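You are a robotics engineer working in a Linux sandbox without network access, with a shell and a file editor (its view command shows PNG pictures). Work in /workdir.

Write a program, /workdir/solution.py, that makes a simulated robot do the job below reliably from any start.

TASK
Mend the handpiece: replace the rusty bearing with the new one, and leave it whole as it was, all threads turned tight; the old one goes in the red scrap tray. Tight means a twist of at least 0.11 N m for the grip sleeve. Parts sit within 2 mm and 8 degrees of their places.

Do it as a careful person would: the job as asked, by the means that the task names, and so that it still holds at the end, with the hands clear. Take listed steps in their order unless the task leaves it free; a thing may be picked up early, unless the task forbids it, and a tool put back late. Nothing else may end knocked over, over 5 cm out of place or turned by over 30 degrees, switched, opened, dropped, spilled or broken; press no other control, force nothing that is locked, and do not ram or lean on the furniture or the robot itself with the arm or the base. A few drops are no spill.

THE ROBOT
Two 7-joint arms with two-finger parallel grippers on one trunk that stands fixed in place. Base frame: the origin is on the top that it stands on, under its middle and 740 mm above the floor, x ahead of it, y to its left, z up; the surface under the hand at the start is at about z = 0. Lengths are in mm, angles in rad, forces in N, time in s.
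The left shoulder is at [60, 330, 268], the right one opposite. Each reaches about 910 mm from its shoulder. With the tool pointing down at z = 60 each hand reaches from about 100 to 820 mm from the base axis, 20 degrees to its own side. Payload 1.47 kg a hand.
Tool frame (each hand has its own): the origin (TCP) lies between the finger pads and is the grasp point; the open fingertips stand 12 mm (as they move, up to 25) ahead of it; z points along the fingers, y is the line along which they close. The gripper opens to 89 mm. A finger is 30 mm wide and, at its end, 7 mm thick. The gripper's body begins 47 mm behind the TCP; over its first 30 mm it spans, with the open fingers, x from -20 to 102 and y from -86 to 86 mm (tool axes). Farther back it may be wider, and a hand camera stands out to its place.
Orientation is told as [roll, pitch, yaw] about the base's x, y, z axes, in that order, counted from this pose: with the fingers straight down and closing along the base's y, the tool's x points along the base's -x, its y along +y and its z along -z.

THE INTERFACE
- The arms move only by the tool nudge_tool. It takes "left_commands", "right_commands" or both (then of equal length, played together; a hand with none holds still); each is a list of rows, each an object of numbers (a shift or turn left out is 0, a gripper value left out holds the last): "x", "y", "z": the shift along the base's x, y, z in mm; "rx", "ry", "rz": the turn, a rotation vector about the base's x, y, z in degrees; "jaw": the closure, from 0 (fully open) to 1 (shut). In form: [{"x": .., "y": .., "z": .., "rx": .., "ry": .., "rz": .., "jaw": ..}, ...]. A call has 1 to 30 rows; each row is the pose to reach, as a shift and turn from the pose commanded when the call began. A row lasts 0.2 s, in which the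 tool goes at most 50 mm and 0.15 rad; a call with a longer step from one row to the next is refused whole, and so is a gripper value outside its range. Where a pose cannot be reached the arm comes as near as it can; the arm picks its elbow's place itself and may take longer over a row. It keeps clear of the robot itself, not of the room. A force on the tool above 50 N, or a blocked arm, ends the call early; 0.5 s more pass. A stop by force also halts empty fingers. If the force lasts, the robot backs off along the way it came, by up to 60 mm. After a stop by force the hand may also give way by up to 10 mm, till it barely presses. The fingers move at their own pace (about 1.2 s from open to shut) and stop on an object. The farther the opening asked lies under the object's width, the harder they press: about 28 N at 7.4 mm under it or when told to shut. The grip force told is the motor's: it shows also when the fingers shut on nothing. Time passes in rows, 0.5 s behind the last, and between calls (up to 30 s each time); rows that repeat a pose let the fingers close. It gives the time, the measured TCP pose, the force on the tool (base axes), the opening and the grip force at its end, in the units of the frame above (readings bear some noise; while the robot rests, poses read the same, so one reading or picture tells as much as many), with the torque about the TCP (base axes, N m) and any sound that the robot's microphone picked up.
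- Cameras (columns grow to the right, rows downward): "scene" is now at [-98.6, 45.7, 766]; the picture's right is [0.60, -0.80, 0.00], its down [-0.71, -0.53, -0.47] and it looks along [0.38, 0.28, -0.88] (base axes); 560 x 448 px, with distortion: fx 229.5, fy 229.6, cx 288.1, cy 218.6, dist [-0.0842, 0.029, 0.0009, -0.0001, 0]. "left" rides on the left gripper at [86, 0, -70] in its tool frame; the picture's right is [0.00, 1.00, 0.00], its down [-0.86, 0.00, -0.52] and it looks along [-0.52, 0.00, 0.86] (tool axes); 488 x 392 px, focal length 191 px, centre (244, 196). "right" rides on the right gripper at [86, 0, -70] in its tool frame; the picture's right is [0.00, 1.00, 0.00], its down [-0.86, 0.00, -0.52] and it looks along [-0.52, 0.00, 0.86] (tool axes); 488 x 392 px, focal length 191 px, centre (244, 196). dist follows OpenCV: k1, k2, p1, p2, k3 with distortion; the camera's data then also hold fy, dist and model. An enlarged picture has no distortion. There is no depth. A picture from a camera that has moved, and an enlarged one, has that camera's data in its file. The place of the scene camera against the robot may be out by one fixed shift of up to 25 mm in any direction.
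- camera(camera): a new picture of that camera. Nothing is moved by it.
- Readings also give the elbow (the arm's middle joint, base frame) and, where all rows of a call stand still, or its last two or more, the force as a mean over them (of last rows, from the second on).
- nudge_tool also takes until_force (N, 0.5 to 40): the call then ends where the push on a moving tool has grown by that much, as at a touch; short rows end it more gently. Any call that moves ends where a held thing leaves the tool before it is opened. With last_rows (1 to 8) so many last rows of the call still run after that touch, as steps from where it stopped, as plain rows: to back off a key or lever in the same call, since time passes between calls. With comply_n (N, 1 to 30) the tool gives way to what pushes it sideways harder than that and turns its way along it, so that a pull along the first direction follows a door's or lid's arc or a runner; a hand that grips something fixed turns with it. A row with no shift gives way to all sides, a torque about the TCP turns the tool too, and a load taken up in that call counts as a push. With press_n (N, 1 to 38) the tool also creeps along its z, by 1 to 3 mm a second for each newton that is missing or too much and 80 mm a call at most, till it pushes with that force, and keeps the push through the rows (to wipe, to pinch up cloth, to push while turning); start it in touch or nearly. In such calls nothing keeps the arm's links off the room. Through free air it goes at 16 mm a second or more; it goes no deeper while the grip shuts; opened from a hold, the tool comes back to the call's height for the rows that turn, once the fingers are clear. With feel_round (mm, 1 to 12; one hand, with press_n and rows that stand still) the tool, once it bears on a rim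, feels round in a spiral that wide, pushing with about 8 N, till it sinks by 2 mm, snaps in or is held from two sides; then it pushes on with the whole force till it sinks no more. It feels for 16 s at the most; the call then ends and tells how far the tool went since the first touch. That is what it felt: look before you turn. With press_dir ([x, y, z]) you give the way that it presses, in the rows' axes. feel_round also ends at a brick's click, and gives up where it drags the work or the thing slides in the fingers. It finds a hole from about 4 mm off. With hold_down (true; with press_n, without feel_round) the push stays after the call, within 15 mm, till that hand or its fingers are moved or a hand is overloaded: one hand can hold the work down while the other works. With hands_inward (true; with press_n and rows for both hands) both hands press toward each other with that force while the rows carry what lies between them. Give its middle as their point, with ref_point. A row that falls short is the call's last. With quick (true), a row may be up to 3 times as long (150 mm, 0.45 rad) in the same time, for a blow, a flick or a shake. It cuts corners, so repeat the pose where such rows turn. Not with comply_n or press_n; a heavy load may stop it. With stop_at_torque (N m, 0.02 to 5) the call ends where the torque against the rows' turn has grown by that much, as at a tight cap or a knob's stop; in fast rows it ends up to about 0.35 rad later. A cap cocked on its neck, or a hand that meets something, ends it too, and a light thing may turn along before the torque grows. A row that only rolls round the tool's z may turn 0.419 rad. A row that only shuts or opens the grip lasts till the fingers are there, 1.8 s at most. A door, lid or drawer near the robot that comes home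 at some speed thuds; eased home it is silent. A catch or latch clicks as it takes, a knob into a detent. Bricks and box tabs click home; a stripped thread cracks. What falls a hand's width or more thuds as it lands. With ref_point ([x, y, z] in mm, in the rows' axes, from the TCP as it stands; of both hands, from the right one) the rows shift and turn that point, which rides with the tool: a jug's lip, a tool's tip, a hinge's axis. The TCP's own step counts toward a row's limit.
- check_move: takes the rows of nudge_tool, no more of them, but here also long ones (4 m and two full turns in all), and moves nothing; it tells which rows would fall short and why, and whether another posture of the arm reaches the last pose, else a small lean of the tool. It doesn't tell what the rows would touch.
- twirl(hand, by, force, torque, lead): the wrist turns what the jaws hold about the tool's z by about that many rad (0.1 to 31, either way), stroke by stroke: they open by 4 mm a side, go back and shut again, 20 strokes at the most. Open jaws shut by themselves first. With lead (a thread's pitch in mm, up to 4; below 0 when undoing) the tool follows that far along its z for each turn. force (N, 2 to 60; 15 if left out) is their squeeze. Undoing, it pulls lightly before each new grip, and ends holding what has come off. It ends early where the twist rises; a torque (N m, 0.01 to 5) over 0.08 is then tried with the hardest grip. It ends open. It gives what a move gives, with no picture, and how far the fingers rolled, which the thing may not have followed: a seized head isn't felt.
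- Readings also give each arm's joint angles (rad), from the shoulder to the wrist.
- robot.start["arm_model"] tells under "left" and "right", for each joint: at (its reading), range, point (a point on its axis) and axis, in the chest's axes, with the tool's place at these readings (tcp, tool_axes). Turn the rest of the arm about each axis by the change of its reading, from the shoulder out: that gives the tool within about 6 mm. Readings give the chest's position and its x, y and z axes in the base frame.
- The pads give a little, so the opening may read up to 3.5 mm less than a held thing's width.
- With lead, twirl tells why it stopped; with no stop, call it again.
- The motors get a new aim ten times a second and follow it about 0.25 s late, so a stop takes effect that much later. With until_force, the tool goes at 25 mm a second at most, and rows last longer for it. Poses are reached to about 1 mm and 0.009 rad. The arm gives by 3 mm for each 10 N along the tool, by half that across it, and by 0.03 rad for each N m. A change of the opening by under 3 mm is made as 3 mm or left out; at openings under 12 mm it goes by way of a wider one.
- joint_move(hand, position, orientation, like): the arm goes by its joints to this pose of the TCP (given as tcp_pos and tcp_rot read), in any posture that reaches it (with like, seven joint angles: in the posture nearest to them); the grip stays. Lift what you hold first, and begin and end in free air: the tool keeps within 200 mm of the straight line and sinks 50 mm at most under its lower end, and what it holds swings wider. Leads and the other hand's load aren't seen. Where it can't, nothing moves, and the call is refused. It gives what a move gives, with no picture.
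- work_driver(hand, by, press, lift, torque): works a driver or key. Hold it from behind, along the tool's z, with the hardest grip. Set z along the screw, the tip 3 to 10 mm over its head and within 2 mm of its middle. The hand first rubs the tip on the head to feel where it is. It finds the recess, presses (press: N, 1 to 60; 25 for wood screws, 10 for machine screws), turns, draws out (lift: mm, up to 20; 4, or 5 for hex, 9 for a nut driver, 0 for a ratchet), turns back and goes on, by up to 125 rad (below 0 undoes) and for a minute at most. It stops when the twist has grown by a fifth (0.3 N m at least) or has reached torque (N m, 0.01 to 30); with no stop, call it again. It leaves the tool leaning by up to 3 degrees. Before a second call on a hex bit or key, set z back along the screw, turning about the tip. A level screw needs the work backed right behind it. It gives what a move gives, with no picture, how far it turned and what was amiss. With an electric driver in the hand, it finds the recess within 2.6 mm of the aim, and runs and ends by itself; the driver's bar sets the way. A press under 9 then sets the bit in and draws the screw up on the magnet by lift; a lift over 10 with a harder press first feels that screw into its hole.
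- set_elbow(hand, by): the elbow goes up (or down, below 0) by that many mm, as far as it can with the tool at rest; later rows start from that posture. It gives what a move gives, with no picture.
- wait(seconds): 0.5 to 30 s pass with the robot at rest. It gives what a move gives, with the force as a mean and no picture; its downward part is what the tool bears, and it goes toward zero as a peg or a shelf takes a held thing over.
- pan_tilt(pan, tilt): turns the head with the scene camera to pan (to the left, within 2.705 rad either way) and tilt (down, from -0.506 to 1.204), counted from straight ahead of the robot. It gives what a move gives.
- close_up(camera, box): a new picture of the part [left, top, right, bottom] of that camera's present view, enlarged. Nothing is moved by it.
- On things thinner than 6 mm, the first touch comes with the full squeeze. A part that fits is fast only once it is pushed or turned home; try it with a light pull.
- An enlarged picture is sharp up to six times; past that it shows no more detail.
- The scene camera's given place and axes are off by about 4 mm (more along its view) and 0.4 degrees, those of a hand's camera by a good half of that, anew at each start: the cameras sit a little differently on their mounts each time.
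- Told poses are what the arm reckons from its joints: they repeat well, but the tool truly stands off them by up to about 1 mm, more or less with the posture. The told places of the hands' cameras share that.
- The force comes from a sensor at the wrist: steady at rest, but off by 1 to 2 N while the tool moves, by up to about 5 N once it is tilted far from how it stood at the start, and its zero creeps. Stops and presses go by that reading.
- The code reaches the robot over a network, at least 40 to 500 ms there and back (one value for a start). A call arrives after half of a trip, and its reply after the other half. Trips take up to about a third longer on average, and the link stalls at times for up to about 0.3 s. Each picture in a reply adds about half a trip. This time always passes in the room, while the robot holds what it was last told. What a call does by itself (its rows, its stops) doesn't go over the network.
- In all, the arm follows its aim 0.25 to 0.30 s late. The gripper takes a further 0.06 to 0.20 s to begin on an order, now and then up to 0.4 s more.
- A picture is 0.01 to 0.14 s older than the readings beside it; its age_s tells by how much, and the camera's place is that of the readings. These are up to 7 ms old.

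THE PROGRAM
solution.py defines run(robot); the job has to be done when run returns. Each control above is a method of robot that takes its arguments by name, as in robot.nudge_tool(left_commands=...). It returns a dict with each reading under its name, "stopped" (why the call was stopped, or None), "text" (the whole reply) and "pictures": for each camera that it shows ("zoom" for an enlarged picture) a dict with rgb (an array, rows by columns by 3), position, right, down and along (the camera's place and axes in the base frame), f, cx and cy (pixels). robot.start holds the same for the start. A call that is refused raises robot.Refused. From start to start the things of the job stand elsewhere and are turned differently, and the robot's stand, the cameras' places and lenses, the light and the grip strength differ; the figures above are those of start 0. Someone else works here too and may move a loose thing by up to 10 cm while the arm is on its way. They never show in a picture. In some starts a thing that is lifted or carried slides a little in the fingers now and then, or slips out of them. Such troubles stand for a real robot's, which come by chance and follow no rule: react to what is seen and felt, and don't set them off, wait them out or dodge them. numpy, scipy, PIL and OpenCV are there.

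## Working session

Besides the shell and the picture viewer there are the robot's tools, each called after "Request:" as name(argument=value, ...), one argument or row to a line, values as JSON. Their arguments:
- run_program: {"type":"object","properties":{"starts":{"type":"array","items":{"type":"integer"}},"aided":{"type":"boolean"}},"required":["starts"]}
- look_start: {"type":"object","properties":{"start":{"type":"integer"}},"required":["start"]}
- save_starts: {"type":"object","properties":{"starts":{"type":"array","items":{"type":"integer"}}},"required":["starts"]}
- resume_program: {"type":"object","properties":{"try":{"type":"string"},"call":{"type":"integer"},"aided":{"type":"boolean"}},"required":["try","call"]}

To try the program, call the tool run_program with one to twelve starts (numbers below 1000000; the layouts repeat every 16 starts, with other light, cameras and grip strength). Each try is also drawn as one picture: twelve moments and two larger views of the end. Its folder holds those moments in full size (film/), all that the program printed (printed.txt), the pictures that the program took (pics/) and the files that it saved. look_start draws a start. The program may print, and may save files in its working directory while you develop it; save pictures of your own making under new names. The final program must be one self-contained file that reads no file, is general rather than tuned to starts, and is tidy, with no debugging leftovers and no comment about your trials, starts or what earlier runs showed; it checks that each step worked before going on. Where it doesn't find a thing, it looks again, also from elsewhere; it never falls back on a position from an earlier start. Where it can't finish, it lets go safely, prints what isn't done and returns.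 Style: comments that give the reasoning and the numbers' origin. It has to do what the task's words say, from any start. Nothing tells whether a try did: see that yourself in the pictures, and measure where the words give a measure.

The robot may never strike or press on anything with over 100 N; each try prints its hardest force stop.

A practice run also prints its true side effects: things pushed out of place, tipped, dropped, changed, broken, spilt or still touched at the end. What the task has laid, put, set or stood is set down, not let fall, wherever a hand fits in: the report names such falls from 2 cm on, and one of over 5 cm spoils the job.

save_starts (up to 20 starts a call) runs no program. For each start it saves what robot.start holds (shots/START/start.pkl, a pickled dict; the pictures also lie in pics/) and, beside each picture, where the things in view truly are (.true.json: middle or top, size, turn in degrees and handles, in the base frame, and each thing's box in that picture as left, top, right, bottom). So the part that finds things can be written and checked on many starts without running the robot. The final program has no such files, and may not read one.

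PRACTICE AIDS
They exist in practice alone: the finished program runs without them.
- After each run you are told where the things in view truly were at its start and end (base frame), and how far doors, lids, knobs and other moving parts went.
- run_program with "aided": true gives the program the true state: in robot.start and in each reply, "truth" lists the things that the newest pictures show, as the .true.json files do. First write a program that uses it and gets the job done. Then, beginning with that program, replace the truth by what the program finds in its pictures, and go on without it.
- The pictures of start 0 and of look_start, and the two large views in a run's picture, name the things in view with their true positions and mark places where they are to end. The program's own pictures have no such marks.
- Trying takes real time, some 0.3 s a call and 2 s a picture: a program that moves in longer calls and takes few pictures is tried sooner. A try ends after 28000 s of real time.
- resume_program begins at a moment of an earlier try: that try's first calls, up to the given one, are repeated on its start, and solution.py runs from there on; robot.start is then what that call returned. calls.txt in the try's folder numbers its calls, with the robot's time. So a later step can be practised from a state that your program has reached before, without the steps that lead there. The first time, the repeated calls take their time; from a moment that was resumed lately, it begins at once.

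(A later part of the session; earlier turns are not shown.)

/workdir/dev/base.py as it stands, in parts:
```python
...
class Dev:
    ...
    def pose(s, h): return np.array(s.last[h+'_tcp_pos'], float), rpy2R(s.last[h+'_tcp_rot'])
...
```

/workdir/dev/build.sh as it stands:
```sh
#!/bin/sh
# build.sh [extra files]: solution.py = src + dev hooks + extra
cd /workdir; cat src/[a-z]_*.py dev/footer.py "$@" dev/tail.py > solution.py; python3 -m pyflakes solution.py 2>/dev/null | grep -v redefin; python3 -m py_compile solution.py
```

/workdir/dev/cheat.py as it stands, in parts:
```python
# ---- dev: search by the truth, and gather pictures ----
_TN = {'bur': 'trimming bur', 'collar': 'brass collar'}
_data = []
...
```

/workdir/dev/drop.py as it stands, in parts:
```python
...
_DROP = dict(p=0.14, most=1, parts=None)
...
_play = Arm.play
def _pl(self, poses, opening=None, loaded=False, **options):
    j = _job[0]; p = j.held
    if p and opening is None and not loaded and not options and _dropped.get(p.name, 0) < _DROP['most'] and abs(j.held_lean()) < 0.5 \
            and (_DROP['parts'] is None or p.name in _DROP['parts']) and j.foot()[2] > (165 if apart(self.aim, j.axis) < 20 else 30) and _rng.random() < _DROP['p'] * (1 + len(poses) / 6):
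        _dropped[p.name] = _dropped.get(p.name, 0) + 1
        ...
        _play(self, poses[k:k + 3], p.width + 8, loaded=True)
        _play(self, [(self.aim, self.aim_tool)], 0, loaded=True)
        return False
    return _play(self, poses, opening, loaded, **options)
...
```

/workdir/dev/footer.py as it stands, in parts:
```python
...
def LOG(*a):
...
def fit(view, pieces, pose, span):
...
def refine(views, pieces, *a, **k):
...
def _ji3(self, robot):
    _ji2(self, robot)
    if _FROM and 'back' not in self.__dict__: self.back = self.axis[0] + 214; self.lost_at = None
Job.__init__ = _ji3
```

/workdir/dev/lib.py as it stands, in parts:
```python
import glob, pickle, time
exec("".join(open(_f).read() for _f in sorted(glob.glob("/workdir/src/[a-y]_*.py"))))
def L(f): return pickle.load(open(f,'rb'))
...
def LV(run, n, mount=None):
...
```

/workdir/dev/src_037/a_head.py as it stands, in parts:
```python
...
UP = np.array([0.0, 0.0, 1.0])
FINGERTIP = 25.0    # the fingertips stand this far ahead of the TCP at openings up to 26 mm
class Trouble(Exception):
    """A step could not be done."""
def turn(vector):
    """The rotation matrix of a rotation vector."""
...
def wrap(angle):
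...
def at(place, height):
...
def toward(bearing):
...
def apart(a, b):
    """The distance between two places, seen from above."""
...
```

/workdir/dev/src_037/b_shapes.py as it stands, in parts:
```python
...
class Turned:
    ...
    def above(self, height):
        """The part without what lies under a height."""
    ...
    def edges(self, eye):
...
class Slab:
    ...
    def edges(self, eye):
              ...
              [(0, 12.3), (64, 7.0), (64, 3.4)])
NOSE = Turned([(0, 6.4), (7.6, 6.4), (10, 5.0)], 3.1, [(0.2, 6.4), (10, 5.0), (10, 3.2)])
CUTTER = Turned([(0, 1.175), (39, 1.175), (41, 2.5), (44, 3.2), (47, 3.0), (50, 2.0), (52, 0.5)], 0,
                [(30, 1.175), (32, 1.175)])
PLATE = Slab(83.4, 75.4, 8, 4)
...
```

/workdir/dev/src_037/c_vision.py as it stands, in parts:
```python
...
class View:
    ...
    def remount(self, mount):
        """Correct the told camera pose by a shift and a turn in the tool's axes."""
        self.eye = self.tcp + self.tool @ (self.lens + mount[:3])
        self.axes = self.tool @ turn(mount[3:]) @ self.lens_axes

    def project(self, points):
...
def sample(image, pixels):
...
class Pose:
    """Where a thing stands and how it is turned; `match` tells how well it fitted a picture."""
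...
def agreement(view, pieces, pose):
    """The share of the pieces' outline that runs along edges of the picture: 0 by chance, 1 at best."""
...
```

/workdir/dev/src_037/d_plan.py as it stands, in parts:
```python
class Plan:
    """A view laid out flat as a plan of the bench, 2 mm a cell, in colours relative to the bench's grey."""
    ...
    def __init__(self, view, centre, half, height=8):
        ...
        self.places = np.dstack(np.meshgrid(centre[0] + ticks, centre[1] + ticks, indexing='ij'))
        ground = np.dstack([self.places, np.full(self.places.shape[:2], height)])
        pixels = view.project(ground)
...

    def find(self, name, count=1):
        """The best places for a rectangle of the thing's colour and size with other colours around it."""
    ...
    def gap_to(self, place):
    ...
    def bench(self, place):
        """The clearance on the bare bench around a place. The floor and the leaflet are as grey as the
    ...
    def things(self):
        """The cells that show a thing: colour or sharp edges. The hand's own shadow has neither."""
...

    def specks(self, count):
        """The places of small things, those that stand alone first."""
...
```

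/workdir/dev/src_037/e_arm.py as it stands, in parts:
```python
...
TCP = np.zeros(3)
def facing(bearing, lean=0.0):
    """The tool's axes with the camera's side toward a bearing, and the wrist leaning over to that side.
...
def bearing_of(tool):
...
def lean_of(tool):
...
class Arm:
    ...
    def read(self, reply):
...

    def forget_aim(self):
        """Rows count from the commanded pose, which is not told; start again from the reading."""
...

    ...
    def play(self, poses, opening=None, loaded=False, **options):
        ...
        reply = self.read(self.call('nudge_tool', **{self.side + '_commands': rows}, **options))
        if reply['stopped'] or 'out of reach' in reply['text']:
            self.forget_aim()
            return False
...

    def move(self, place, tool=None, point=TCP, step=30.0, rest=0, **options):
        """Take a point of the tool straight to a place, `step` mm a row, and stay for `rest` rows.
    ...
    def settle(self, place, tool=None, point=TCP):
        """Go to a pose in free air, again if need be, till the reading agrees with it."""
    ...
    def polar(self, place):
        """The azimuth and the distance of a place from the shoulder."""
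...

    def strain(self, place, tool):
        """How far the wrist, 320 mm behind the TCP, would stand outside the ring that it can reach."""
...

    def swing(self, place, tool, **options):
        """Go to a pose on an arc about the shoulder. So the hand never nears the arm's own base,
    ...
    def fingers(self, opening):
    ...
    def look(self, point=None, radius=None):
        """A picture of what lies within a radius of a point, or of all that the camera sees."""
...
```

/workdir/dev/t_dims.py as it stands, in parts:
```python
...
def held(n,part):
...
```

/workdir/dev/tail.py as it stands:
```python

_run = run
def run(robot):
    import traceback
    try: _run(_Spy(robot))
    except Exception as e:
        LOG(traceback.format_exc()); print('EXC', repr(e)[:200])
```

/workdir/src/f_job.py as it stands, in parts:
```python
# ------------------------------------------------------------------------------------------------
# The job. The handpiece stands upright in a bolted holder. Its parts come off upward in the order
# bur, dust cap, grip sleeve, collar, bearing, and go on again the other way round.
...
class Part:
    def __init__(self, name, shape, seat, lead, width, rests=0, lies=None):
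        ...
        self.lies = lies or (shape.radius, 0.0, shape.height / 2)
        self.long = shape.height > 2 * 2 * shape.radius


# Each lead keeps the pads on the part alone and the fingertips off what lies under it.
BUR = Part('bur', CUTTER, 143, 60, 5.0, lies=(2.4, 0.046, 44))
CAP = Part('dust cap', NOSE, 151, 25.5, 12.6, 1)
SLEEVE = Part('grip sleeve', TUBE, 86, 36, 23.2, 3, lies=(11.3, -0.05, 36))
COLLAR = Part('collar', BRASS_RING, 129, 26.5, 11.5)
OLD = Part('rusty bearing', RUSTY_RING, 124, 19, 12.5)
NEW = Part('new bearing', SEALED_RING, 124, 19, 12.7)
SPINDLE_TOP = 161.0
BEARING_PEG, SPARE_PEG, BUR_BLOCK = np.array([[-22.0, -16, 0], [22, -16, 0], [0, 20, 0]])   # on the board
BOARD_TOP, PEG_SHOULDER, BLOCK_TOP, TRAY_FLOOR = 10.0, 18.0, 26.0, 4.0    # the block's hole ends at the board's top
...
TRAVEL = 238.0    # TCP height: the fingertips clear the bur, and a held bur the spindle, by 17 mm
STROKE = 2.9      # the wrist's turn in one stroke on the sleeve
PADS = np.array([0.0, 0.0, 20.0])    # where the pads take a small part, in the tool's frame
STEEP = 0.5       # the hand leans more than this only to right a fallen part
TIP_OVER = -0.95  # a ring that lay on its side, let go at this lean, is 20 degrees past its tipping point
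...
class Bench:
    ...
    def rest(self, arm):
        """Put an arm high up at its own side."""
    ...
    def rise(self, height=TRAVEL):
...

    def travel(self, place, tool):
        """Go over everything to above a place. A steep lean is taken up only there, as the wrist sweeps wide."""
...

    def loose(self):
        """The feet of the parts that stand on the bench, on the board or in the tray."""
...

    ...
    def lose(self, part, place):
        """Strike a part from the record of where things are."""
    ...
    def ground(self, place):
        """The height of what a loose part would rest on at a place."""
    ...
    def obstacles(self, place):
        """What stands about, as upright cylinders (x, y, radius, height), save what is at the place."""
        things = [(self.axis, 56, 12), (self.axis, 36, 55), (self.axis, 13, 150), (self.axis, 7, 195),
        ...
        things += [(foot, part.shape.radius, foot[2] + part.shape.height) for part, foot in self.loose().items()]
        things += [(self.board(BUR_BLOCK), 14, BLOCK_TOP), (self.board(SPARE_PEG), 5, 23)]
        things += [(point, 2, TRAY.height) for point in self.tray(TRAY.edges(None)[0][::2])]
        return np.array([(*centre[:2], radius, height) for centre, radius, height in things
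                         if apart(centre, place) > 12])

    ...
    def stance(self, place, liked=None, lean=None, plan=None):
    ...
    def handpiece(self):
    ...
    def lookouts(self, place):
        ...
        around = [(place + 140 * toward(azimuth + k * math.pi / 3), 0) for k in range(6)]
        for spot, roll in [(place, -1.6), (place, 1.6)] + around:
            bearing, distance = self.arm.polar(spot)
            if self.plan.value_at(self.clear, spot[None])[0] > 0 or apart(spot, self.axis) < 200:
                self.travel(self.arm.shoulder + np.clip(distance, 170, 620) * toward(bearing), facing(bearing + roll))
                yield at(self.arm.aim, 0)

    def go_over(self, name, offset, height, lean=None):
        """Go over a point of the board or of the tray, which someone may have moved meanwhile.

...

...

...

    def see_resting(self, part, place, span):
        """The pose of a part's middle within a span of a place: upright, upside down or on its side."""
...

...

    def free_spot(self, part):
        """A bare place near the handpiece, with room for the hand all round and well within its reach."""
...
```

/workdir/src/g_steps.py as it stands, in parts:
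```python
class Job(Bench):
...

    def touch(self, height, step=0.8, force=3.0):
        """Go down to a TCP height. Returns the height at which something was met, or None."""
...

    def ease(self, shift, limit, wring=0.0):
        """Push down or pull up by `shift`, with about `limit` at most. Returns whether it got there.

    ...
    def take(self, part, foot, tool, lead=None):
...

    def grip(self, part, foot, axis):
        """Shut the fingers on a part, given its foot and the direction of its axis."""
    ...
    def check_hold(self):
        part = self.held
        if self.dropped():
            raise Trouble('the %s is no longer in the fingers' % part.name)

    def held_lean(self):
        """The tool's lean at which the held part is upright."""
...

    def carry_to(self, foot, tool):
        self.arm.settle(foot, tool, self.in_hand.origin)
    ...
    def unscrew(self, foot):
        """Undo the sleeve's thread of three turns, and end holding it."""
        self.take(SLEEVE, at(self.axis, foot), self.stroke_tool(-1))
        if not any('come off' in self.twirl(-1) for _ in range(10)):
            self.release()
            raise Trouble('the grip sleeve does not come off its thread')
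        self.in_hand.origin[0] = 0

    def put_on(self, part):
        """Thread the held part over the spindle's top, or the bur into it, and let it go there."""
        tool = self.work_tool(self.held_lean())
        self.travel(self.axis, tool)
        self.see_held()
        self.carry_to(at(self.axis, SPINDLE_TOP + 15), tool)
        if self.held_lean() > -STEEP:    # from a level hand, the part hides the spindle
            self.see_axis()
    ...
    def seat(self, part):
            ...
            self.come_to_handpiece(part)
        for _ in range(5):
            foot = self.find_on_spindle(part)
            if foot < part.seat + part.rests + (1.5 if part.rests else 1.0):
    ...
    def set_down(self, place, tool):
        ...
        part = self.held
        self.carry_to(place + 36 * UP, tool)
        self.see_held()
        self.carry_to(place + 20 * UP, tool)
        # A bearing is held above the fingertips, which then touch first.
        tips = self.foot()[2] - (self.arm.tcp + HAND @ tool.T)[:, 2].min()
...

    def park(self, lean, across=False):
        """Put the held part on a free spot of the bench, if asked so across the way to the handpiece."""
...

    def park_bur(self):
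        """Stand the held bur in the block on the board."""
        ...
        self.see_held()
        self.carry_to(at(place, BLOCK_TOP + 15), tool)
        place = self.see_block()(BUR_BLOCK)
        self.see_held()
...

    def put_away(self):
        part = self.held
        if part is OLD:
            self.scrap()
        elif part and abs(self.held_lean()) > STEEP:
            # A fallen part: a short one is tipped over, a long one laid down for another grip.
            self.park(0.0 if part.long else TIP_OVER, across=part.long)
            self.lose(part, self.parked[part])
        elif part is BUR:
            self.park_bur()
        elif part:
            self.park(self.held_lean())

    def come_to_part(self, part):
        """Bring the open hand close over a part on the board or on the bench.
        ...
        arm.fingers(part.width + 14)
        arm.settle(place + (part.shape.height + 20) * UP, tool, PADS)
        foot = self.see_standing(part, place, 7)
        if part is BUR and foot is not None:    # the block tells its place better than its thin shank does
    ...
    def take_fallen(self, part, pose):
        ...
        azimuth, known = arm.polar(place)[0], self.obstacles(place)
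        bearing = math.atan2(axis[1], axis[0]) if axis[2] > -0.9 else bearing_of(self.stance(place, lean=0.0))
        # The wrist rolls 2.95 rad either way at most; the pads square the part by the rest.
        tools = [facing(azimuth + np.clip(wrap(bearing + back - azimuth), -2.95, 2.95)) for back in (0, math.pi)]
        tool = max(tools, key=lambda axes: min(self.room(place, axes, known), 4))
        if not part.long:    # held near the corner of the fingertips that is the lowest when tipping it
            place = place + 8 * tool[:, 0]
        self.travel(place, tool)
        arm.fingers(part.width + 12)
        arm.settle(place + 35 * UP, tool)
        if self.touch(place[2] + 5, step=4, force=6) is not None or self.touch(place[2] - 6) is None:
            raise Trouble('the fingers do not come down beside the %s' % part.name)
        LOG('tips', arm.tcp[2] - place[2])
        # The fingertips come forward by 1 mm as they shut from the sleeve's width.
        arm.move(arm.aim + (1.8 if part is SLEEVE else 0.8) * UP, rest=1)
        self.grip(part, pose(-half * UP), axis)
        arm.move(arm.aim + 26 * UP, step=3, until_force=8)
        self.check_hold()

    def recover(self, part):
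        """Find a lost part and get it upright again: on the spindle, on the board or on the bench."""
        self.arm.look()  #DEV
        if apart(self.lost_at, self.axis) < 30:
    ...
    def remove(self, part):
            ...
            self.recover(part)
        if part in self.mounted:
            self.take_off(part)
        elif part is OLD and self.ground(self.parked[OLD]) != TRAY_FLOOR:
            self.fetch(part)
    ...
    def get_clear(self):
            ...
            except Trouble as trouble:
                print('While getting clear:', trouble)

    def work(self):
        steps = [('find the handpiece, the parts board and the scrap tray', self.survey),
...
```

```bash
cd /workdir; cat > dev/ed.py <<'E'
def sub(f, a, b):
    f='/workdir/src/'+f; s=open(f).read(); assert s.count(a)==1, (f, a, s.count(a)); open(f,'w').write(s.replace(a,b))
def between(f, a, b, new):
    f='/workdir/src/'+f; s=open(f).read(); assert s.count(a)==1,(a,s.count(a)); i=s.index(a); j=s.index(b,i); open(f,'w').write(s[:i]+new+s[j:])
A,B,C,D,E,F,G='a_head.py','b_shapes.py','c_vision.py','d_plan.py','e_arm.py','f_job.py','g_steps.py'
E
./py - <<'X'
from ed import *
import re
sub(E,'''in the tool's axes
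        self.read(robot.start)''','''in the tool's axes
        self.holding = 0.0          # the width of what the fingers hold
        self.read(robot.start)''')
sub(E,'''        if reply['stopped'] or 'out of reach' in reply['text']:
''','''        if self.emptied():
            self.forget_aim()
            raise Trouble('the part has left the fingers')
        if reply['stopped'] or 'out of reach' in reply['text']:
''')
sub(E,'''    def forget_aim(self):''','''    def emptied(self):
        return self.opening < self.holding - 2.5

    def forget_aim(self):''')
sub(E,'''    def strain(self''','''    def within_reach(self, place):
        """The place nearest to the one given that the upright hand reaches at travelling height."""
        azimuth, distance = self.polar(place)
        return at(self.shoulder + np.clip(distance, 170, 620) * toward(azimuth), 0)

    def strain(self''')
between(F,'    def travel(self','    def loose(self','''    def travel(self, place, tool, height=TRAVEL):
        """Go over everything to above a place. A steep lean is taken up only there, as the wrist sweeps wide."""
        self.rise(height)
        steep = lean_of(tool) < -STEEP
        self.arm.swing(at(place, height), facing(bearing_of(tool)) if steep else tool)
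        if steep:
            self.arm.settle(at(place, height), tool)

    def touch(self, height, step=0.8, force=3.0):
        """Go down to a TCP height. Returns the height at which something was met, or None."""
        arm = self.arm
        reached = arm.move(at(arm.aim, height), step=step, rest=1, until_force=force)
        return None if reached else arm.tcp[2]

    def descend(self, place, tool):
        """Bring the TCP down to a place: briskly where the air is known to be free, else feeling its way."""
        arm, known = self.arm, self.obstacles(place)
        room = self.room(place, tool, known[known[:, 3] > 40])
        if room < -8:
            raise Trouble('there is no room for the hand at %s' % np.round(place))
        arm.move(at(place, arm.aim[2]), tool)
        if room > 8 and arm.aim[2] > LOW:
            arm.move(at(place, max(place[2], LOW)))
        if self.touch(place[2], step=5, force=8) is not None:
            raise Trouble('the hand met something on its way down to %s' % np.round(place))

''')
sub(F,'''STROKE = 2.9 ''','''LOW = 110.0       # TCP height: the fingertips clear the tallest loose part by 20 mm
STROKE = 2.9 ''')
between(G,'    def touch(self','    def ease(self','')
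between(F,'        for spot, roll in [(place','    def go_over(','''        for spot, roll in [(place, -1.6), (place, 1.6)] + around:
            spot = self.arm.within_reach(spot)
            tool = facing(self.arm.polar(spot)[0] + roll)
            if self.room(at(spot, TRAVEL), tool, self.obstacles(spot)) > 0:
                self.travel(spot, tool)
                yield spot

''')
between(F,'    def see_resting(','    def free_spot(','''    def resting_fits(self, view, part, place, span):
        """Fits of a part's middle within a span of a place: on its side, upright and upside down; the best first."""
        half, (height, rise, _) = part.shape.height / 2, part.lies
        tries = [(turn(k * math.pi / 6 * UP) @ turn([0, math.pi / 2 - rise, 0]), height,
                  [0, min(span, 14), span, 0.27, 0, 0]) for k in range(12)]
        ends = {BUR: [], CAP: [0, math.pi]}.get(part, [0])    # a bur can't stand; a ring's ends are alike
        tries += [(turn([flip, 0, 0]), half, [span, span, 0, 0, 0, 0]) for flip in ends]
        fits = [fit(view, part.centred, Pose(at(place, self.ground(place) + middle), axes), free)
                for axes, middle, free in tries]
        return sorted((part.judge([view], pose) for pose in fits), key=lambda pose: -pose.match)

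    def see_resting(self, part, place):
        """The pose of a loose part's middle from three sides: one view can't tell which way a ring faces."""
        spot, views = self.arm.within_reach(place), []
        for roll in (-1.5, 0, 1.5):
            tool = facing(self.arm.polar(spot)[0] + roll)
            self.travel(spot, tool)
            if apart(spot, self.axis) > 20 and self.room(at(spot, LOW), tool, self.obstacles(spot)) > 8:
                self.arm.move(at(spot, LOW), rest=1)
            views.append(self.arm.look(place, 0.5 * part.shape.height + 12))
        starts = [pose for view in views for pose in self.resting_fits(view, part, place, 6)[:5]]
        fits = [part.judge(views, refine(views, part.centred, pose, [2, 2, 1, 0.2, 0.2, 0], 7)[0]) for pose in starts]
        found = max(fits, key=lambda pose: pose.match)
        LOG('RESTING', part.name, found.origin, found.axes[:, 2], found.match, np.array([f.match for f in fits]))
        return found

    def search_for(self, part, place):
        """Find a loose part among the specks around a place. Returns the pose of its middle."""
        known, tried = self.obstacles(1e4 * UP[::-1]), []
        known = known[known[:, 3] > 5]

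        def explained(eye, speck):
            """Whether a known thing stands at a speck or in the line of sight to it."""
            ray = speck + np.linspace(0, 0.7, 80)[:, None] * (eye - speck)
            return ((np.linalg.norm(ray[:, None, :2] - known[:, :2], axis=-1) < known[:, 2] + 4)
                    & (ray[:, 2:] < known[:, 3]) & (known[:, 3] > BLOCK_TOP)).any()

        for spot in self.lookouts(place):
            view, fits = self.arm.look(spot, 190), []
            specks = [speck for speck in Plan(view, spot, 170, 5).specks(20) if not explained(view.eye, speck)
                      and all(apart(speck, other) > 12 for other in tried + list(self.loose().values()))]
            for speck in specks[:7]:
                close = self.arm.look(at(speck, 6), 0.9 * part.shape.height + 16)
                fits.append(self.resting_fits(close, part, speck, 6 + part.shape.height / 2)[0])
                LOG('speck', speck, fits[-1].origin, fits[-1].match)
            for rough in sorted(fits, key=lambda pose: -pose.match)[:2]:
                if rough.match > 0.42 and all(apart(rough.origin, other) > 12 for other in tried):
                    found = self.see_resting(part, rough.origin)
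                    if found.match > 0.5:
                        return found
                    tried.append(rough.origin)
        raise Trouble('the %s was not found' % part.name)

''')
sub(F,'''        self.long = shape.height > 2 * 2 * shape.radius
''','''        self.long = shape.height > 4 * shape.radius
        self.centred = [(shape, -shape.height / 2 * UP)]

    def judge(self, views, pose):
        """Any straight edge passes for the side of a long part, so its top end must show as well."""
        if self.long:
            top = [(self.shape.above(self.shape.height - 12), self.centred[0][1])]
            pose.match = min(pose.match, 0.1 + np.mean([agreement(view, top, pose) for view in views]))
        return pose
''')
sub(F,'''    def free_spot(self, part):''','''    def choose_spot(self, part, lean=0.0, across=False):
        """Look for a bare spot to put a part on. Returns it and the tool's axes there, which may be asked
        to face across the way to the handpiece."""
        for _ in range(5):
            spot = self.free_spot(part)
            place, way = at(spot, part.lead), self.axis - spot
            liked = math.atan2(way[0], -way[1]) if across else None
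            self.travel(spot, facing(bearing_of(self.stance(place, liked, lean))))
            plan = Plan(self.arm.look(spot, 170), spot, 150, 0)
            # The smallest part shows in about a hundred cells, the tip of the hand's shadow in a few.
            if plan.things()[plan.gap_to(spot) < 26].sum() < 20:
                return spot, self.stance(place, liked, lean, plan)
            self.avoid(spot)
        raise Trouble('no place was found for the %s' % part.name)

    def avoid(self, spot):
        self.clear = np.minimum(self.clear, self.plan.gap_to(spot) - 15)

    def free_spot(self, part):''')
sub(B,"[(0.2, 6.4), (10, 5.0), (10, 3.2)])","[(0, 3.2), (0.2, 6.4), (10, 5.0), (10, 3.2)])")

between(G,'    def grip(self','    def held_lean(','''    def grip(self, part, foot, axis, allowed=2.0):
        """Shut the fingers on a part, given its foot, the direction of its axis, and how far its width may be off."""
        arm = self.arm
        self.unloaded = arm.force.copy()
        arm.fingers(0)
        width = arm.opening
        if abs(width - part.width) > allowed:
            arm.fingers(max(width, part.width) + 14)
            raise Trouble('the fingers closed to %.1f mm on the %s' % (width, part.name))
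        # The pads centre the part along y, and square it.
        x, _, z = axis @ arm.aim_tool
        self.in_hand = Pose((foot - arm.tcp) @ arm.tool * [1, 0, 1], facing(0, math.atan2(-x, -z)).T)
        self.held, arm.holding = part, width

    def release(self):
        self.arm.fingers(self.held.width + 14)
        self.held, self.arm.holding = None, 0.0

    def note_drop(self):
        """If the held part has left the fingers, it counts as lost from where the hand is."""
        if self.held and self.arm.emptied():
            self.lose(self.held, self.arm.tcp)
            self.held, self.arm.holding = None, 0.0

''')
s=open('/workdir/src/'+G).read()
s=re.sub(r' +self\.check_hold\(\)\n','',s)
open('/workdir/src/'+G,'w').write(s)
sub(G,"self.dropped()","self.note_drop()")
sub(G,"                print('While getting clear:', trouble)\n","                print('While getting clear:', trouble)\n                self.note_drop()\n")
sub(G,'''    def carry_to(self''','''    def carry_over(self, place, tool):
        """Carry the held part to above a place, 15 mm higher than the spindle and no more."""
        self.travel(place, tool, SPINDLE_TOP + 15 + max(FINGERTIP, -(tool @ self.in_hand.origin)[2]))

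    def carry_to(self''')
sub(G,'''        self.travel(self.axis, tool)
        self.see_held()
        self.carry_to(at(self.axis, SPINDLE_TOP + 15), tool)
''','''        self.carry_over(self.axis, tool)
        self.see_held()
        self.carry_to(at(self.axis, SPINDLE_TOP + 15), tool)
''')
sub(G,'''end holding it."""
        self.take(SLEEVE, at(self.axis, foot), self.stroke_tool(-1))
        if not any''','''end holding it."""
        self.take(SLEEVE, at(self.axis, foot), self.stroke_tool(-1))
        if foot > SLEEVE.seat + 2:    # it may be off its thread already
            if self.ease(2.5, 6):
                return
            self.release()
            self.take(SLEEVE, at(self.axis, foot), self.stroke_tool(-1))
        if not any''')
sub(G,'''        self.carry_to(place + 36 * UP, tool)
        self.see_held()
        self.carry_to(place + 20 * UP, tool)
''','''        self.descend(place + 30 * UP - tool @ self.in_hand.origin, tool)
        if abs(self.held_lean()) < STEEP:
            self.see_held()
        self.carry_to(at(place, max(self.foot()[2] - 8, place[2] + 12)), tool)
''')
between(G,'    def park(self','    def park_bur(','''    def park(self, spot, tool):
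        """Put the held part on a spot of the bench."""
        self.carry_over(spot, tool)
        try:
            self.set_down(spot, tool)
        except Trouble:
            self.avoid(spot)
            raise

''')
between(G,'    def put_away(self','    def come_to_part(','''    def put_away(self):
        part = self.held
        if part is OLD:
            self.scrap()
        elif part and abs(self.held_lean()) > STEEP:
            # A fallen part: a short one is tipped over, a long one laid down for another grip.
            self.park(*self.choose_spot(part, 0.0 if part.long else TIP_OVER, across=part.long))
            self.lose(part, self.parked[part])
        elif part is BUR:
            self.park_bur()
        elif part:
            self.park(*self.choose_spot(part, self.held_lean()))

''')
sub(G,"        arm.settle(place + (part.shape.height + 20) * UP, tool, PADS)\n","        self.descend(place + (part.shape.height + 20) * UP - tool @ PADS, tool)\n")
sub(G,"        self.carry_to(at(place, BLOCK_TOP + 15), tool)\n","        self.descend(at(place, BLOCK_TOP + 15) - tool @ self.in_hand.origin, tool)\n")
between(G,"        bearing = math.atan2(axis[1]","    def recover(",'''        bearing = math.atan2(axis[1], axis[0]) if axis[2] > -0.9 else bearing_of(self.stance(place, lean=0.0))
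        # The wrist rolls 2.95 rad either way at most; the pads square the part by the rest.
        tools = [facing(azimuth + np.clip(wrap(bearing + back - azimuth), -2.95, 2.95)) for back in (0, math.pi)]
        tool = max(tools, key=lambda axes: min(self.room(place, axes, known[known[:, 3] > 40]), 4))
        # A short part is held near the corner of the fingertips that is the lowest when tipping it.
        # If a finger lands on something, try farther along.
        for shift in (0, 8, -8) if part.long else (8, 0):
            self.travel(place + shift * tool[:, 0], tool)
            arm.fingers(part.width + 9)
            self.descend(at(arm.aim, ground + 60), tool)
            if self.touch(place[2] + 4, step=3, force=4) is None and self.touch(place[2] - 6) is not None:
                break
        else:
            raise Trouble('the fingers do not come down beside the %s' % part.name)
        LOG('tips', arm.tcp[2] - place[2])
        # The fingertips come forward by 1 mm as they shut from the sleeve's width.
        arm.move(arm.aim + (1.8 if part is SLEEVE else 0.8) * UP, rest=1)
        self.grip(part, pose(-half * UP), axis, 2.0 if part.long else 8.5)    # a ring may be held askew
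        arm.move(arm.aim + 26 * UP, step=3, until_force=8)

''')
sub(G,"        for _ in range(5):\n            pose = self.search_for","        for _ in range(7):\n            pose = self.search_for")
sub(G,'''        if part in self.mounted:
            self.take_off(part)
        elif''','''        if part in self.mounted and part in (CAP, SLEEVE, COLLAR):
            spot, tool = self.choose_spot(part)
            self.take_off(part)
            self.park(spot, tool)
        elif part in self.mounted:
            self.take_off(part)
        elif''')
X
python3 - <<'E'
s=open('/workdir/dev/drop.py').read()
s=s.replace("""        _play(self, [(self.aim, self.aim_tool)], 0, loaded=True)
        return False""","""        _play(self, [(self.aim, self.aim_tool)], 0, loaded=True)
        return False""").replace("(165 if apart(self.aim, j.axis) < 20 else 30)","(165 if apart(self.aim, j.axis) < 20 else 30) and (apart(self.aim, j.axis) > 8 or len(poses) > 3)")
s=s.replace("and not options and","and 'step' not in options and")
open('/workdir/dev/drop.py','w').write(s)
s=open('/workdir/dev/footer.py').read()
s=s.replace("self.lost_at = None","self.lost_at = None\n    for a in self.arms: a.__dict__.setdefault('holding', 0.0)")
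open('/workdir/dev/footer.py','w').write(s)
E
cat > dev/t_bur.py <<'E'
from lib import *
j=object.__new__(Bench)
def T(run,n,part,pl,g):
    j.ground=lambda p:g
    v=LV(run,n); t=time.time(); f=j.resting_fits(v,part,np.array([*pl,0.]),6+part.shape.height/2)
    print(run,n,[(x.origin.round(0).tolist(),x.axes[:2,2].round(1).tolist(),round(float(x.match),2)) for x in f[:2]],round(time.time()-t,1))
for n,pl,g in ((9,(177,380),0),(28,(486,276),0),(37,(212,261),0),(41,(147,172),10),(45,(171,78),0),(52,(266,-31),0),(11,(147,200),10),(53,(146,205),10)): T('039_start0',n,BUR,pl,g)
for run,g in (('040_start0',8),('040_start4',10)):
    for r in L('/workdir/runs/%s/data.pkl'%run)[:2]:
        for k in ('near','over'): T(run,r[k],BUR,r['true'][:2],g)
        print(r['true'],[int(apart(s,r['true'])) for s,_ in r['specks']])
E
./py dev/t_bur.py
```

```text
039_start0 9 [([179.0, 395.0, 3.0], [-1.0, 0.1], 0.38), ([179.0, 393.0, 2.0], [-1.0, -0.1], 0.38)] 1.0
039_start0 28 [([489.0, 244.0, 4.0], [-0.0, -1.0], 0.37), ([490.0, 285.0, 3.0], [-0.0, 1.0], 0.35)] 0.9
039_start0 37 [([214.0, 235.0, 4.0], [0.1, -1.0], 0.36), ([211.0, 235.0, 3.0], [0.2, -1.0], 0.35)] 0.9
039_start0 41 [([139.0, 204.0, 11.0], [0.2, -1.0], 0.4), ([138.0, 200.0, 14.0], [-0.3, 1.0], 0.37)] 0.9
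039_start0 45 [([183.0, 106.0, 4.0], [0.3, 1.0], 0.56), ([182.0, 102.0, 1.0], [-0.3, -0.9], 0.55)] 0.9
039_start0 52 [([282.0, -49.0, 1.0], [-1.0, 0.2], 0.37), ([285.0, -56.0, 1.0], [-0.7, 0.7], 0.36)] 0.9
039_start0 11 [([169.0, 210.0, 11.0], [-0.9, -0.4], 0.48), ([140.0, 203.0, 12.0], [0.1, -1.0], 0.38)] 0.9
039_start0 53 [([164.0, 213.0, 11.0], [-0.8, -0.6], 0.53), ([144.0, 195.0, 13.0], [0.3, -1.0], 0.33)] 0.9
040_start0 27 [([217.0, 195.0, 10.0], [-1.0, 0.2], 0.41), ([219.0, 194.0, 10.0], [-1.0, 0.2], 0.36)] 0.9
040_start0 28 [([217.0, 214.0, 11.0], [-0.1, 1.0], 0.44), ([240.0, 181.0, 9.0], [-0.3, 0.9], 0.33)] 0.9
[219. 195.  11.] [70, 209, 183, 76, 52, 136, 84]
040_start0 42 [([219.0, 195.0, 10.0], [-1.0, 0.2], 0.45), ([219.0, 195.0, 10.0], [-1.0, 0.2], 0.32)] 0.9
040_start0 43 [([217.0, 216.0, 11.0], [-0.1, 1.0], 0.36), ([219.0, 195.0, 10.0], [-1.0, 0.2], 0.31)] 1.0
[219. 195.  11.] [65, 62, 203, 82, 184, 136, 151]
040_start4 27 [([297.0, 438.0, 12.0], [1.0, -0.1], 0.34), ([298.0, 422.0, 13.0], [0.9, -0.3], 0.28)] 1.0
040_start4 28 [([297.0, 438.0, 12.0], [1.0, -0.1], 0.29), ([305.0, 421.0, 13.0], [1.0, -0.2], 0.18)] 0.9
[297. 438.  12.] [169, 158, 109, 72, 145, 230, 143]
040_start4 39 [([283.0, 426.0, 13.0], [-1.0, 0.2], 0.25), ([316.0, 453.0, 13.0], [0.9, 0.5], 0.22)] 0.9
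040_start4 40 [([297.0, 438.0, 12.0], [1.0, -0.1], 0.3), ([291.0, 445.0, 12.0], [0.5, -0.9], 0.16)] 0.9
[298. 438.  12.] [167, 42, 69, 139, 136, 112, 138]
```

```bash
cd /workdir; ./py - <<'X'
from ed import *
between(F,'    def judge(self','# Each lead keeps','''    def judge(self, views, pose):
        """Any straight edge passes for the bur's shank, so the blue band on it must show as well."""
        if self.shape is CUTTER:
            bands = []
            for view in views:
                colours = np.log(sample(view.tone, view.project(pose(np.outer(np.arange(-14, 12), UP)))[None])[0])
                blue = 2 * (colours[:, 2] - colours[:, 0])    # log B/R along it; the band is 5 to 7 mm past the middle
                bands.append(blue[18:23].max() - max(np.median(blue[:14]), blue[-1]))
            pose.match += np.clip(np.mean(bands) - 0.2, -0.4, 0.1) * 2
        return pose


''')
between(D,'    def specks(self','\n# ------','''    def specks(self, count, known):
        """The places of small things other than known upright cylinders, those that stand alone first."""
        fresh = self.things()
        for x, y, radius, height in known:
            for z in np.arange(0, min(height, 0.7 * self.eye[2]) + 5, 10):
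                scale = (self.eye[2] - self.height) / (self.eye[2] - z)
                fresh &= self.gap_to(self.eye[:2] + scale * ((x, y) - self.eye[:2])) > scale * radius + 4
        detail = np.minimum(self.detail, 0.04) * fresh
        score, found = (cv2.GaussianBlur(detail, (0, 0), 2) - cv2.GaussianBlur(detail, (0, 0), 8)) * fresh, []
        while len(found) < count and score.max() > 0.004:
            found.append(at(self.places[np.unravel_index(score.argmax(), score.shape)], 0))
            score[self.gap_to(found[-1]) < 18] = 0
        return found

''')
sub(D,"        ground = np.dstack(","        self.eye, self.height = view.eye, height\n        ground = np.dstack(")
between(F,"        known, tried = self.obstacles(1e4","                close = self.arm.look",'''        known = np.vstack([self.obstacles(None), [(*point[:2], 2, BOARD_TOP) for point in self.board(PLATE.edges(None)[0])]])
        tried = []
        for spot in self.lookouts(place):
            fits = []
            for speck in Plan(self.arm.look(spot, 190), spot, 170, 5).specks(7, np.array([*known, *tried])):
''')
sub(F,"""                if rough.match > 0.42 and all(apart(rough.origin, other) > 12 for other in tried):
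""","""                if rough.match > 0.42 and rough.origin[0] < self.back:
""")
sub(F,"tried.append(rough.origin)","tried.append((*rough.origin[:2], 8, 5))")
sub(F,'''save what is at the place."""''','''save what is at the place, if any."""''')
sub(F,"if apart(centre, place) > 12])","if place is None or apart(centre, place) > 12])")
sub(F,"(self.board(SPARE_PEG), 5, 23)]","(self.board(SPARE_PEG), 5, 23), (self.board(BEARING_PEG), 5, 23)]")
sub(F,"CUTTER, 143, 60, 5.0","CUTTER, 143, 54, 5.0")
X
cat >> dev/t_bur.py <<'E'
P={p.name:p for p in (BUR,CAP,SLEEVE,COLLAR,OLD,NEW)}
for run in ('040_start0','040_start4','040_start2'):
    for r in L('/workdir/runs/%s/data.pkl'%run)[:14:2]:
        j.axis=r['axis']; j.board=Pose(*r['board']); j.tray=Pose(*r['tray']); j.back=r['back']; j.parked={P[k]:v for k,v in r['loose'].items()}; j.on_board={}
        j.arms=[NS(shoulder=np.array([60,330,268.])),NS(shoulder=np.array([60,-330,268.]))]
        known = np.vstack([j.obstacles(None), [(*point[:2], 2, BOARD_TOP) for point in j.board(PLATE.edges(None)[0])]])
        t=time.time(); s=Plan(LV(run,r['wide']),r['spot'],170,5).specks(7,known)
        print(run,r['part'],r['true'],[int(apart(x,r['true'])) for x in s],round(time.time()-t,1))
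E
./py dev/t_bur.py
```

```text
039_start0 9 [([174.0, 409.0, 1.0], [-0.0, -1.0], 0.17), ([174.0, 412.0, 4.0], [0.0, 1.0], 0.11)] 1.0
039_start0 28 [([511.0, 288.0, 1.0], [-0.9, -0.5], 0.23), ([515.0, 289.0, 4.0], [0.9, 0.5], 0.21)] 0.9
039_start0 37 [([180.0, 261.0, 4.0], [-1.0, -0.1], 0.27), ([187.0, 262.0, 1.0], [1.0, 0.1], 0.18)] 0.9
039_start0 41 [([140.0, 202.0, 11.0], [0.1, -1.0], 0.29), ([139.0, 205.0, 14.0], [-0.2, 1.0], 0.24)] 0.9
039_start0 45 [([196.0, 62.0, 1.0], [-0.9, 0.3], 0.23), ([183.0, 106.0, 4.0], [0.3, 1.0], 0.16)] 0.9
039_start0 52 [([279.0, -54.0, 3.0], [0.2, -1.0], 0.2), ([279.0, -54.0, 4.0], [0.2, -1.0], 0.19)] 0.9
039_start0 11 [([169.0, 210.0, 11.0], [-0.9, -0.4], 0.68), ([139.0, 219.0, 13.0], [-0.1, 1.0], 0.01)] 0.9
039_start0 53 [([164.0, 213.0, 11.0], [-0.8, -0.6], 0.73), ([165.0, 212.0, 12.0], [-0.7, -0.7], 0.52)] 0.9
040_start0 27 [([217.0, 195.0, 10.0], [-1.0, 0.2], 0.61), ([219.0, 194.0, 10.0], [-1.0, 0.2], 0.56)] 0.9
040_start0 28 [([219.0, 200.0, 10.0], [0.1, -1.0], 0.34), ([217.0, 214.0, 11.0], [-0.1, 1.0], 0.01)] 1.0
[219. 195.  11.] [70, 209, 183, 76, 52, 136, 84]
040_start0 42 [([219.0, 195.0, 10.0], [-1.0, 0.2], 0.65), ([219.0, 195.0, 10.0], [-1.0, 0.2], 0.52)] 0.9
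040_start0 43 [([219.0, 195.0, 10.0], [-1.0, 0.2], 0.51), ([221.0, 194.0, 10.0], [-1.0, 0.2], 0.45)] 0.9
[219. 195.  11.] [65, 62, 203, 82, 184, 136, 151]
040_start4 27 [([297.0, 438.0, 12.0], [1.0, -0.1], 0.54), ([303.0, 423.0, 12.0], [-0.9, 0.3], -0.1)] 0.9
040_start4 28 [([297.0, 438.0, 12.0], [1.0, -0.1], 0.66), ([297.0, 443.0, 12.0], [0.2, -1.0], 0.37)] 0.9
[297. 438.  12.] [169, 158, 109, 72, 145, 230, 143]
040_start4 39 [([302.0, 421.0, 13.0], [1.0, -0.3], 0.15), ([283.0, 426.0, 13.0], [-1.0, 0.2], 0.12)] 0.9
040_start4 40 [([297.0, 438.0, 12.0], [1.0, -0.1], 0.63), ([291.0, 445.0, 12.0], [0.5, -0.9], 0.36)] 0.9
[298. 438.  12.] [167, 42, 69, 139, 136, 112, 138]Traceback (most recent call last):
  File "<stdin>", line 15, in <module>
  File "/workdir/dev/ed.py", line 4, in between
    f='/workdir/src/'+f; s=open(f).read(); assert s.count(a)==1,(a,s.count(a)); i=s.index(a); j=s.index(b,i); open(f,'w').write(s[:i]+new+s[j:])
                                                                                                ~~~~~~~^^^^^
ValueError: substring not found
Traceback (most recent call last):
  File "/workdir/dev/t_bur.py", line 17, in <module>
    known = np.vstack([j.obstacles(None), [(*point[:2], 2, BOARD_TOP) for point in j.board(PLATE.edges(None)[0])]])
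                       ~~~~~~~~~~~^^^^^^
  File "<string>", line 755, in obstacles
  File "<string>", line 48, in apart
TypeError: 'NoneType' object is not subscriptable
```

```bash
cd /workdir; ./py - <<'X'
from ed import *
s=open('/workdir/src/'+D).read()
s=s[:s.index('    def specks(self')]+'''    def specks(self, count, known):
        """The places of small things other than known upright cylinders, those that stand alone first."""
        fresh = self.things()
        for x, y, radius, height in known:
            for z in np.arange(0, min(height, 0.7 * self.eye[2]) + 5, 10):
                scale = (self.eye[2] - self.height) / (self.eye[2] - z)
                fresh &= self.gap_to(self.eye[:2] + scale * ((x, y) - self.eye[:2])) > scale * radius + 4
        detail = np.minimum(self.detail, 0.04) * fresh
        score, found = (cv2.GaussianBlur(detail, (0, 0), 2) - cv2.GaussianBlur(detail, (0, 0), 8)) * fresh, []
        while len(found) < count and score.max() > 0.004:
            found.append(at(self.places[np.unravel_index(score.argmax(), score.shape)], 0))
            score[self.gap_to(found[-1]) < 18] = 0
        return found


'''
open('/workdir/src/'+D,'w').write(s)
sub(D,"        ground = np.dstack(","        self.eye, self.height = view.eye, height\n        ground = np.dstack(")
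between(F,"        known, tried = self.obstacles(1e4","                close = self.arm.look",'''        known = [*self.obstacles(None), *[(x, y, 2, BOARD_TOP) for x, y, _ in self.board(PLATE.edges(None)[0])]]
        for spot in self.lookouts(place):
            fits = []
            for speck in Plan(self.arm.look(spot, 190), spot, 170, 5).specks(7, known):
''')
sub(F,"""                if rough.match > 0.42 and all(apart(rough.origin, other) > 12 for other in tried):
""","""                if rough.match > 0.42 and rough.origin[0] < self.back:
""")
sub(F,"tried.append(rough.origin)","known.append((*rough.origin[:2], 8, 5))")
sub(F,'''save what is at the place."""''','''save what is at the place, if any."""''')
sub(F,"if apart(centre, place) > 12])","if place is None or apart(centre, place) > 12])")
sub(F,"(self.board(SPARE_PEG), 5, 23)]","(self.board(SPARE_PEG), 5, 23), (self.board(BEARING_PEG), 5, 23)]")
sub(F,"CUTTER, 143, 60, 5.0","CUTTER, 143, 54, 5.0")
X
./py dev/t_bur.py | tail -n 14
```

```text
[298. 438.  12.] [167, 42, 69, 139, 136, 112, 138]
040_start0 bur [219. 195.  11.] [14, 101, 138, 124, 89, 78, 67] 0.3
040_start0 bur [219. 195.  11.] [16, 102, 137, 169, 124, 66, 88] 0.3
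040_start0 bur [219. 195.  11.] [101, 138, 13, 168, 124, 90, 65] 0.3
040_start4 bur [297. 438.  12.] [12, 154, 143, 18, 143, 160, 196] 0.3
040_start4 bur [299. 439.  12.] [10, 137, 136, 28, 21, 139, 21] 0.3
040_start4 bur [299. 440.  12.] [10, 138, 136, 26, 19, 140, 169] 0.3
040_start2 dust cap [203.  43.   6.] [1, 144, 108, 196, 195, 170, 182] 0.3
040_start2 dust cap [408.  84.   5.] [1, 134, 151, 84, 127, 137, 141] 0.3
040_start2 dust cap [340.   7.   6.] [1, 149, 110, 163, 142, 85, 114] 0.3
040_start2 dust cap [440. 265.   6.] [2, 119, 137, 116, 83, 128, 98] 0.3
040_start2 dust cap [442. 262.   6.] [4, 266, 188, 209, 251, 82, 123] 0.3
040_start2 grip sleeve [265. 172. 121.] [297, 209, 105, 287, 72, 309, 269] 0.3
040_start2 rusty bearing [327. 200.   7.] [8, 52, 10, 67, 44, 44, 71] 0.3
```

```bash
cd /workdir; ./py - <<'X'
from ed import *
sub(F,"""                LOG('speck', speck, fits[-1].origin, fits[-1].match)
""","""                LOG('speck', speck, fits[-1].origin, fits[-1].match)
                if fits[-1].match > 0.62:
                    break
""")
X
cat >> dev/drop.py <<'E'
_ji6 = Job.__init__
def _ji7(self, robot):
    _ji6(self, robot)
    if _DROP['parts'] is None:
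        _DROP['parts'] = [n for n in _PARTS if _rng.random() < (0.3 if n == 'bur' else 0.7)]
    LOG('@@ will drop', _DROP['parts'])
Job.__init__ = _ji7
E
cat > dev/dg.sh <<'E'
#!/bin/sh
# dg.sh RUN: digest of drops and recoveries
python3 - "$1" <<'P'
import sys,re
v=0; last={}
for l in open('/workdir/runs/%s/log.txt'%sys.argv[1]):
    l=l.rstrip()
    if l.startswith('view '): v=l.split()[1]
    elif l.startswith('   TRUE'):
        for m in re.finditer(r'([a-z ]+) (\[.*?\]) tilt (\w+)',l[7:]): last[m.group(1).strip()]=m.group(2)+' t'+m.group(3)
    elif l.startswith('RESTING'):
        name=l[8:l.index(' [')]; m=re.match(r'RESTING (.*?) (\[.*?\]) (\[.*?\]) ([-\d.]+)',l)
        print('v'+v,'REST',name,[round(x) for x in eval(m.group(2))],m.group(3),m.group(4),'TRUE',last.get({'bur':'trimming bur','collar':'brass collar'}.get(name,name)))
    elif l.startswith(('@@','TROUBLE','Trace','EXC')) or 'Error' in l: print('v%s'%v,l[:130])
    elif 'passed its limit' in l or 'blocked' in l or 'out of reach' in l: print('   !!',l[:60],l[l.find('|'):][:130])
P
E
chmod +x dev/dg.sh; dev/build.sh dev/drop.py
```

```text
(no output)
```

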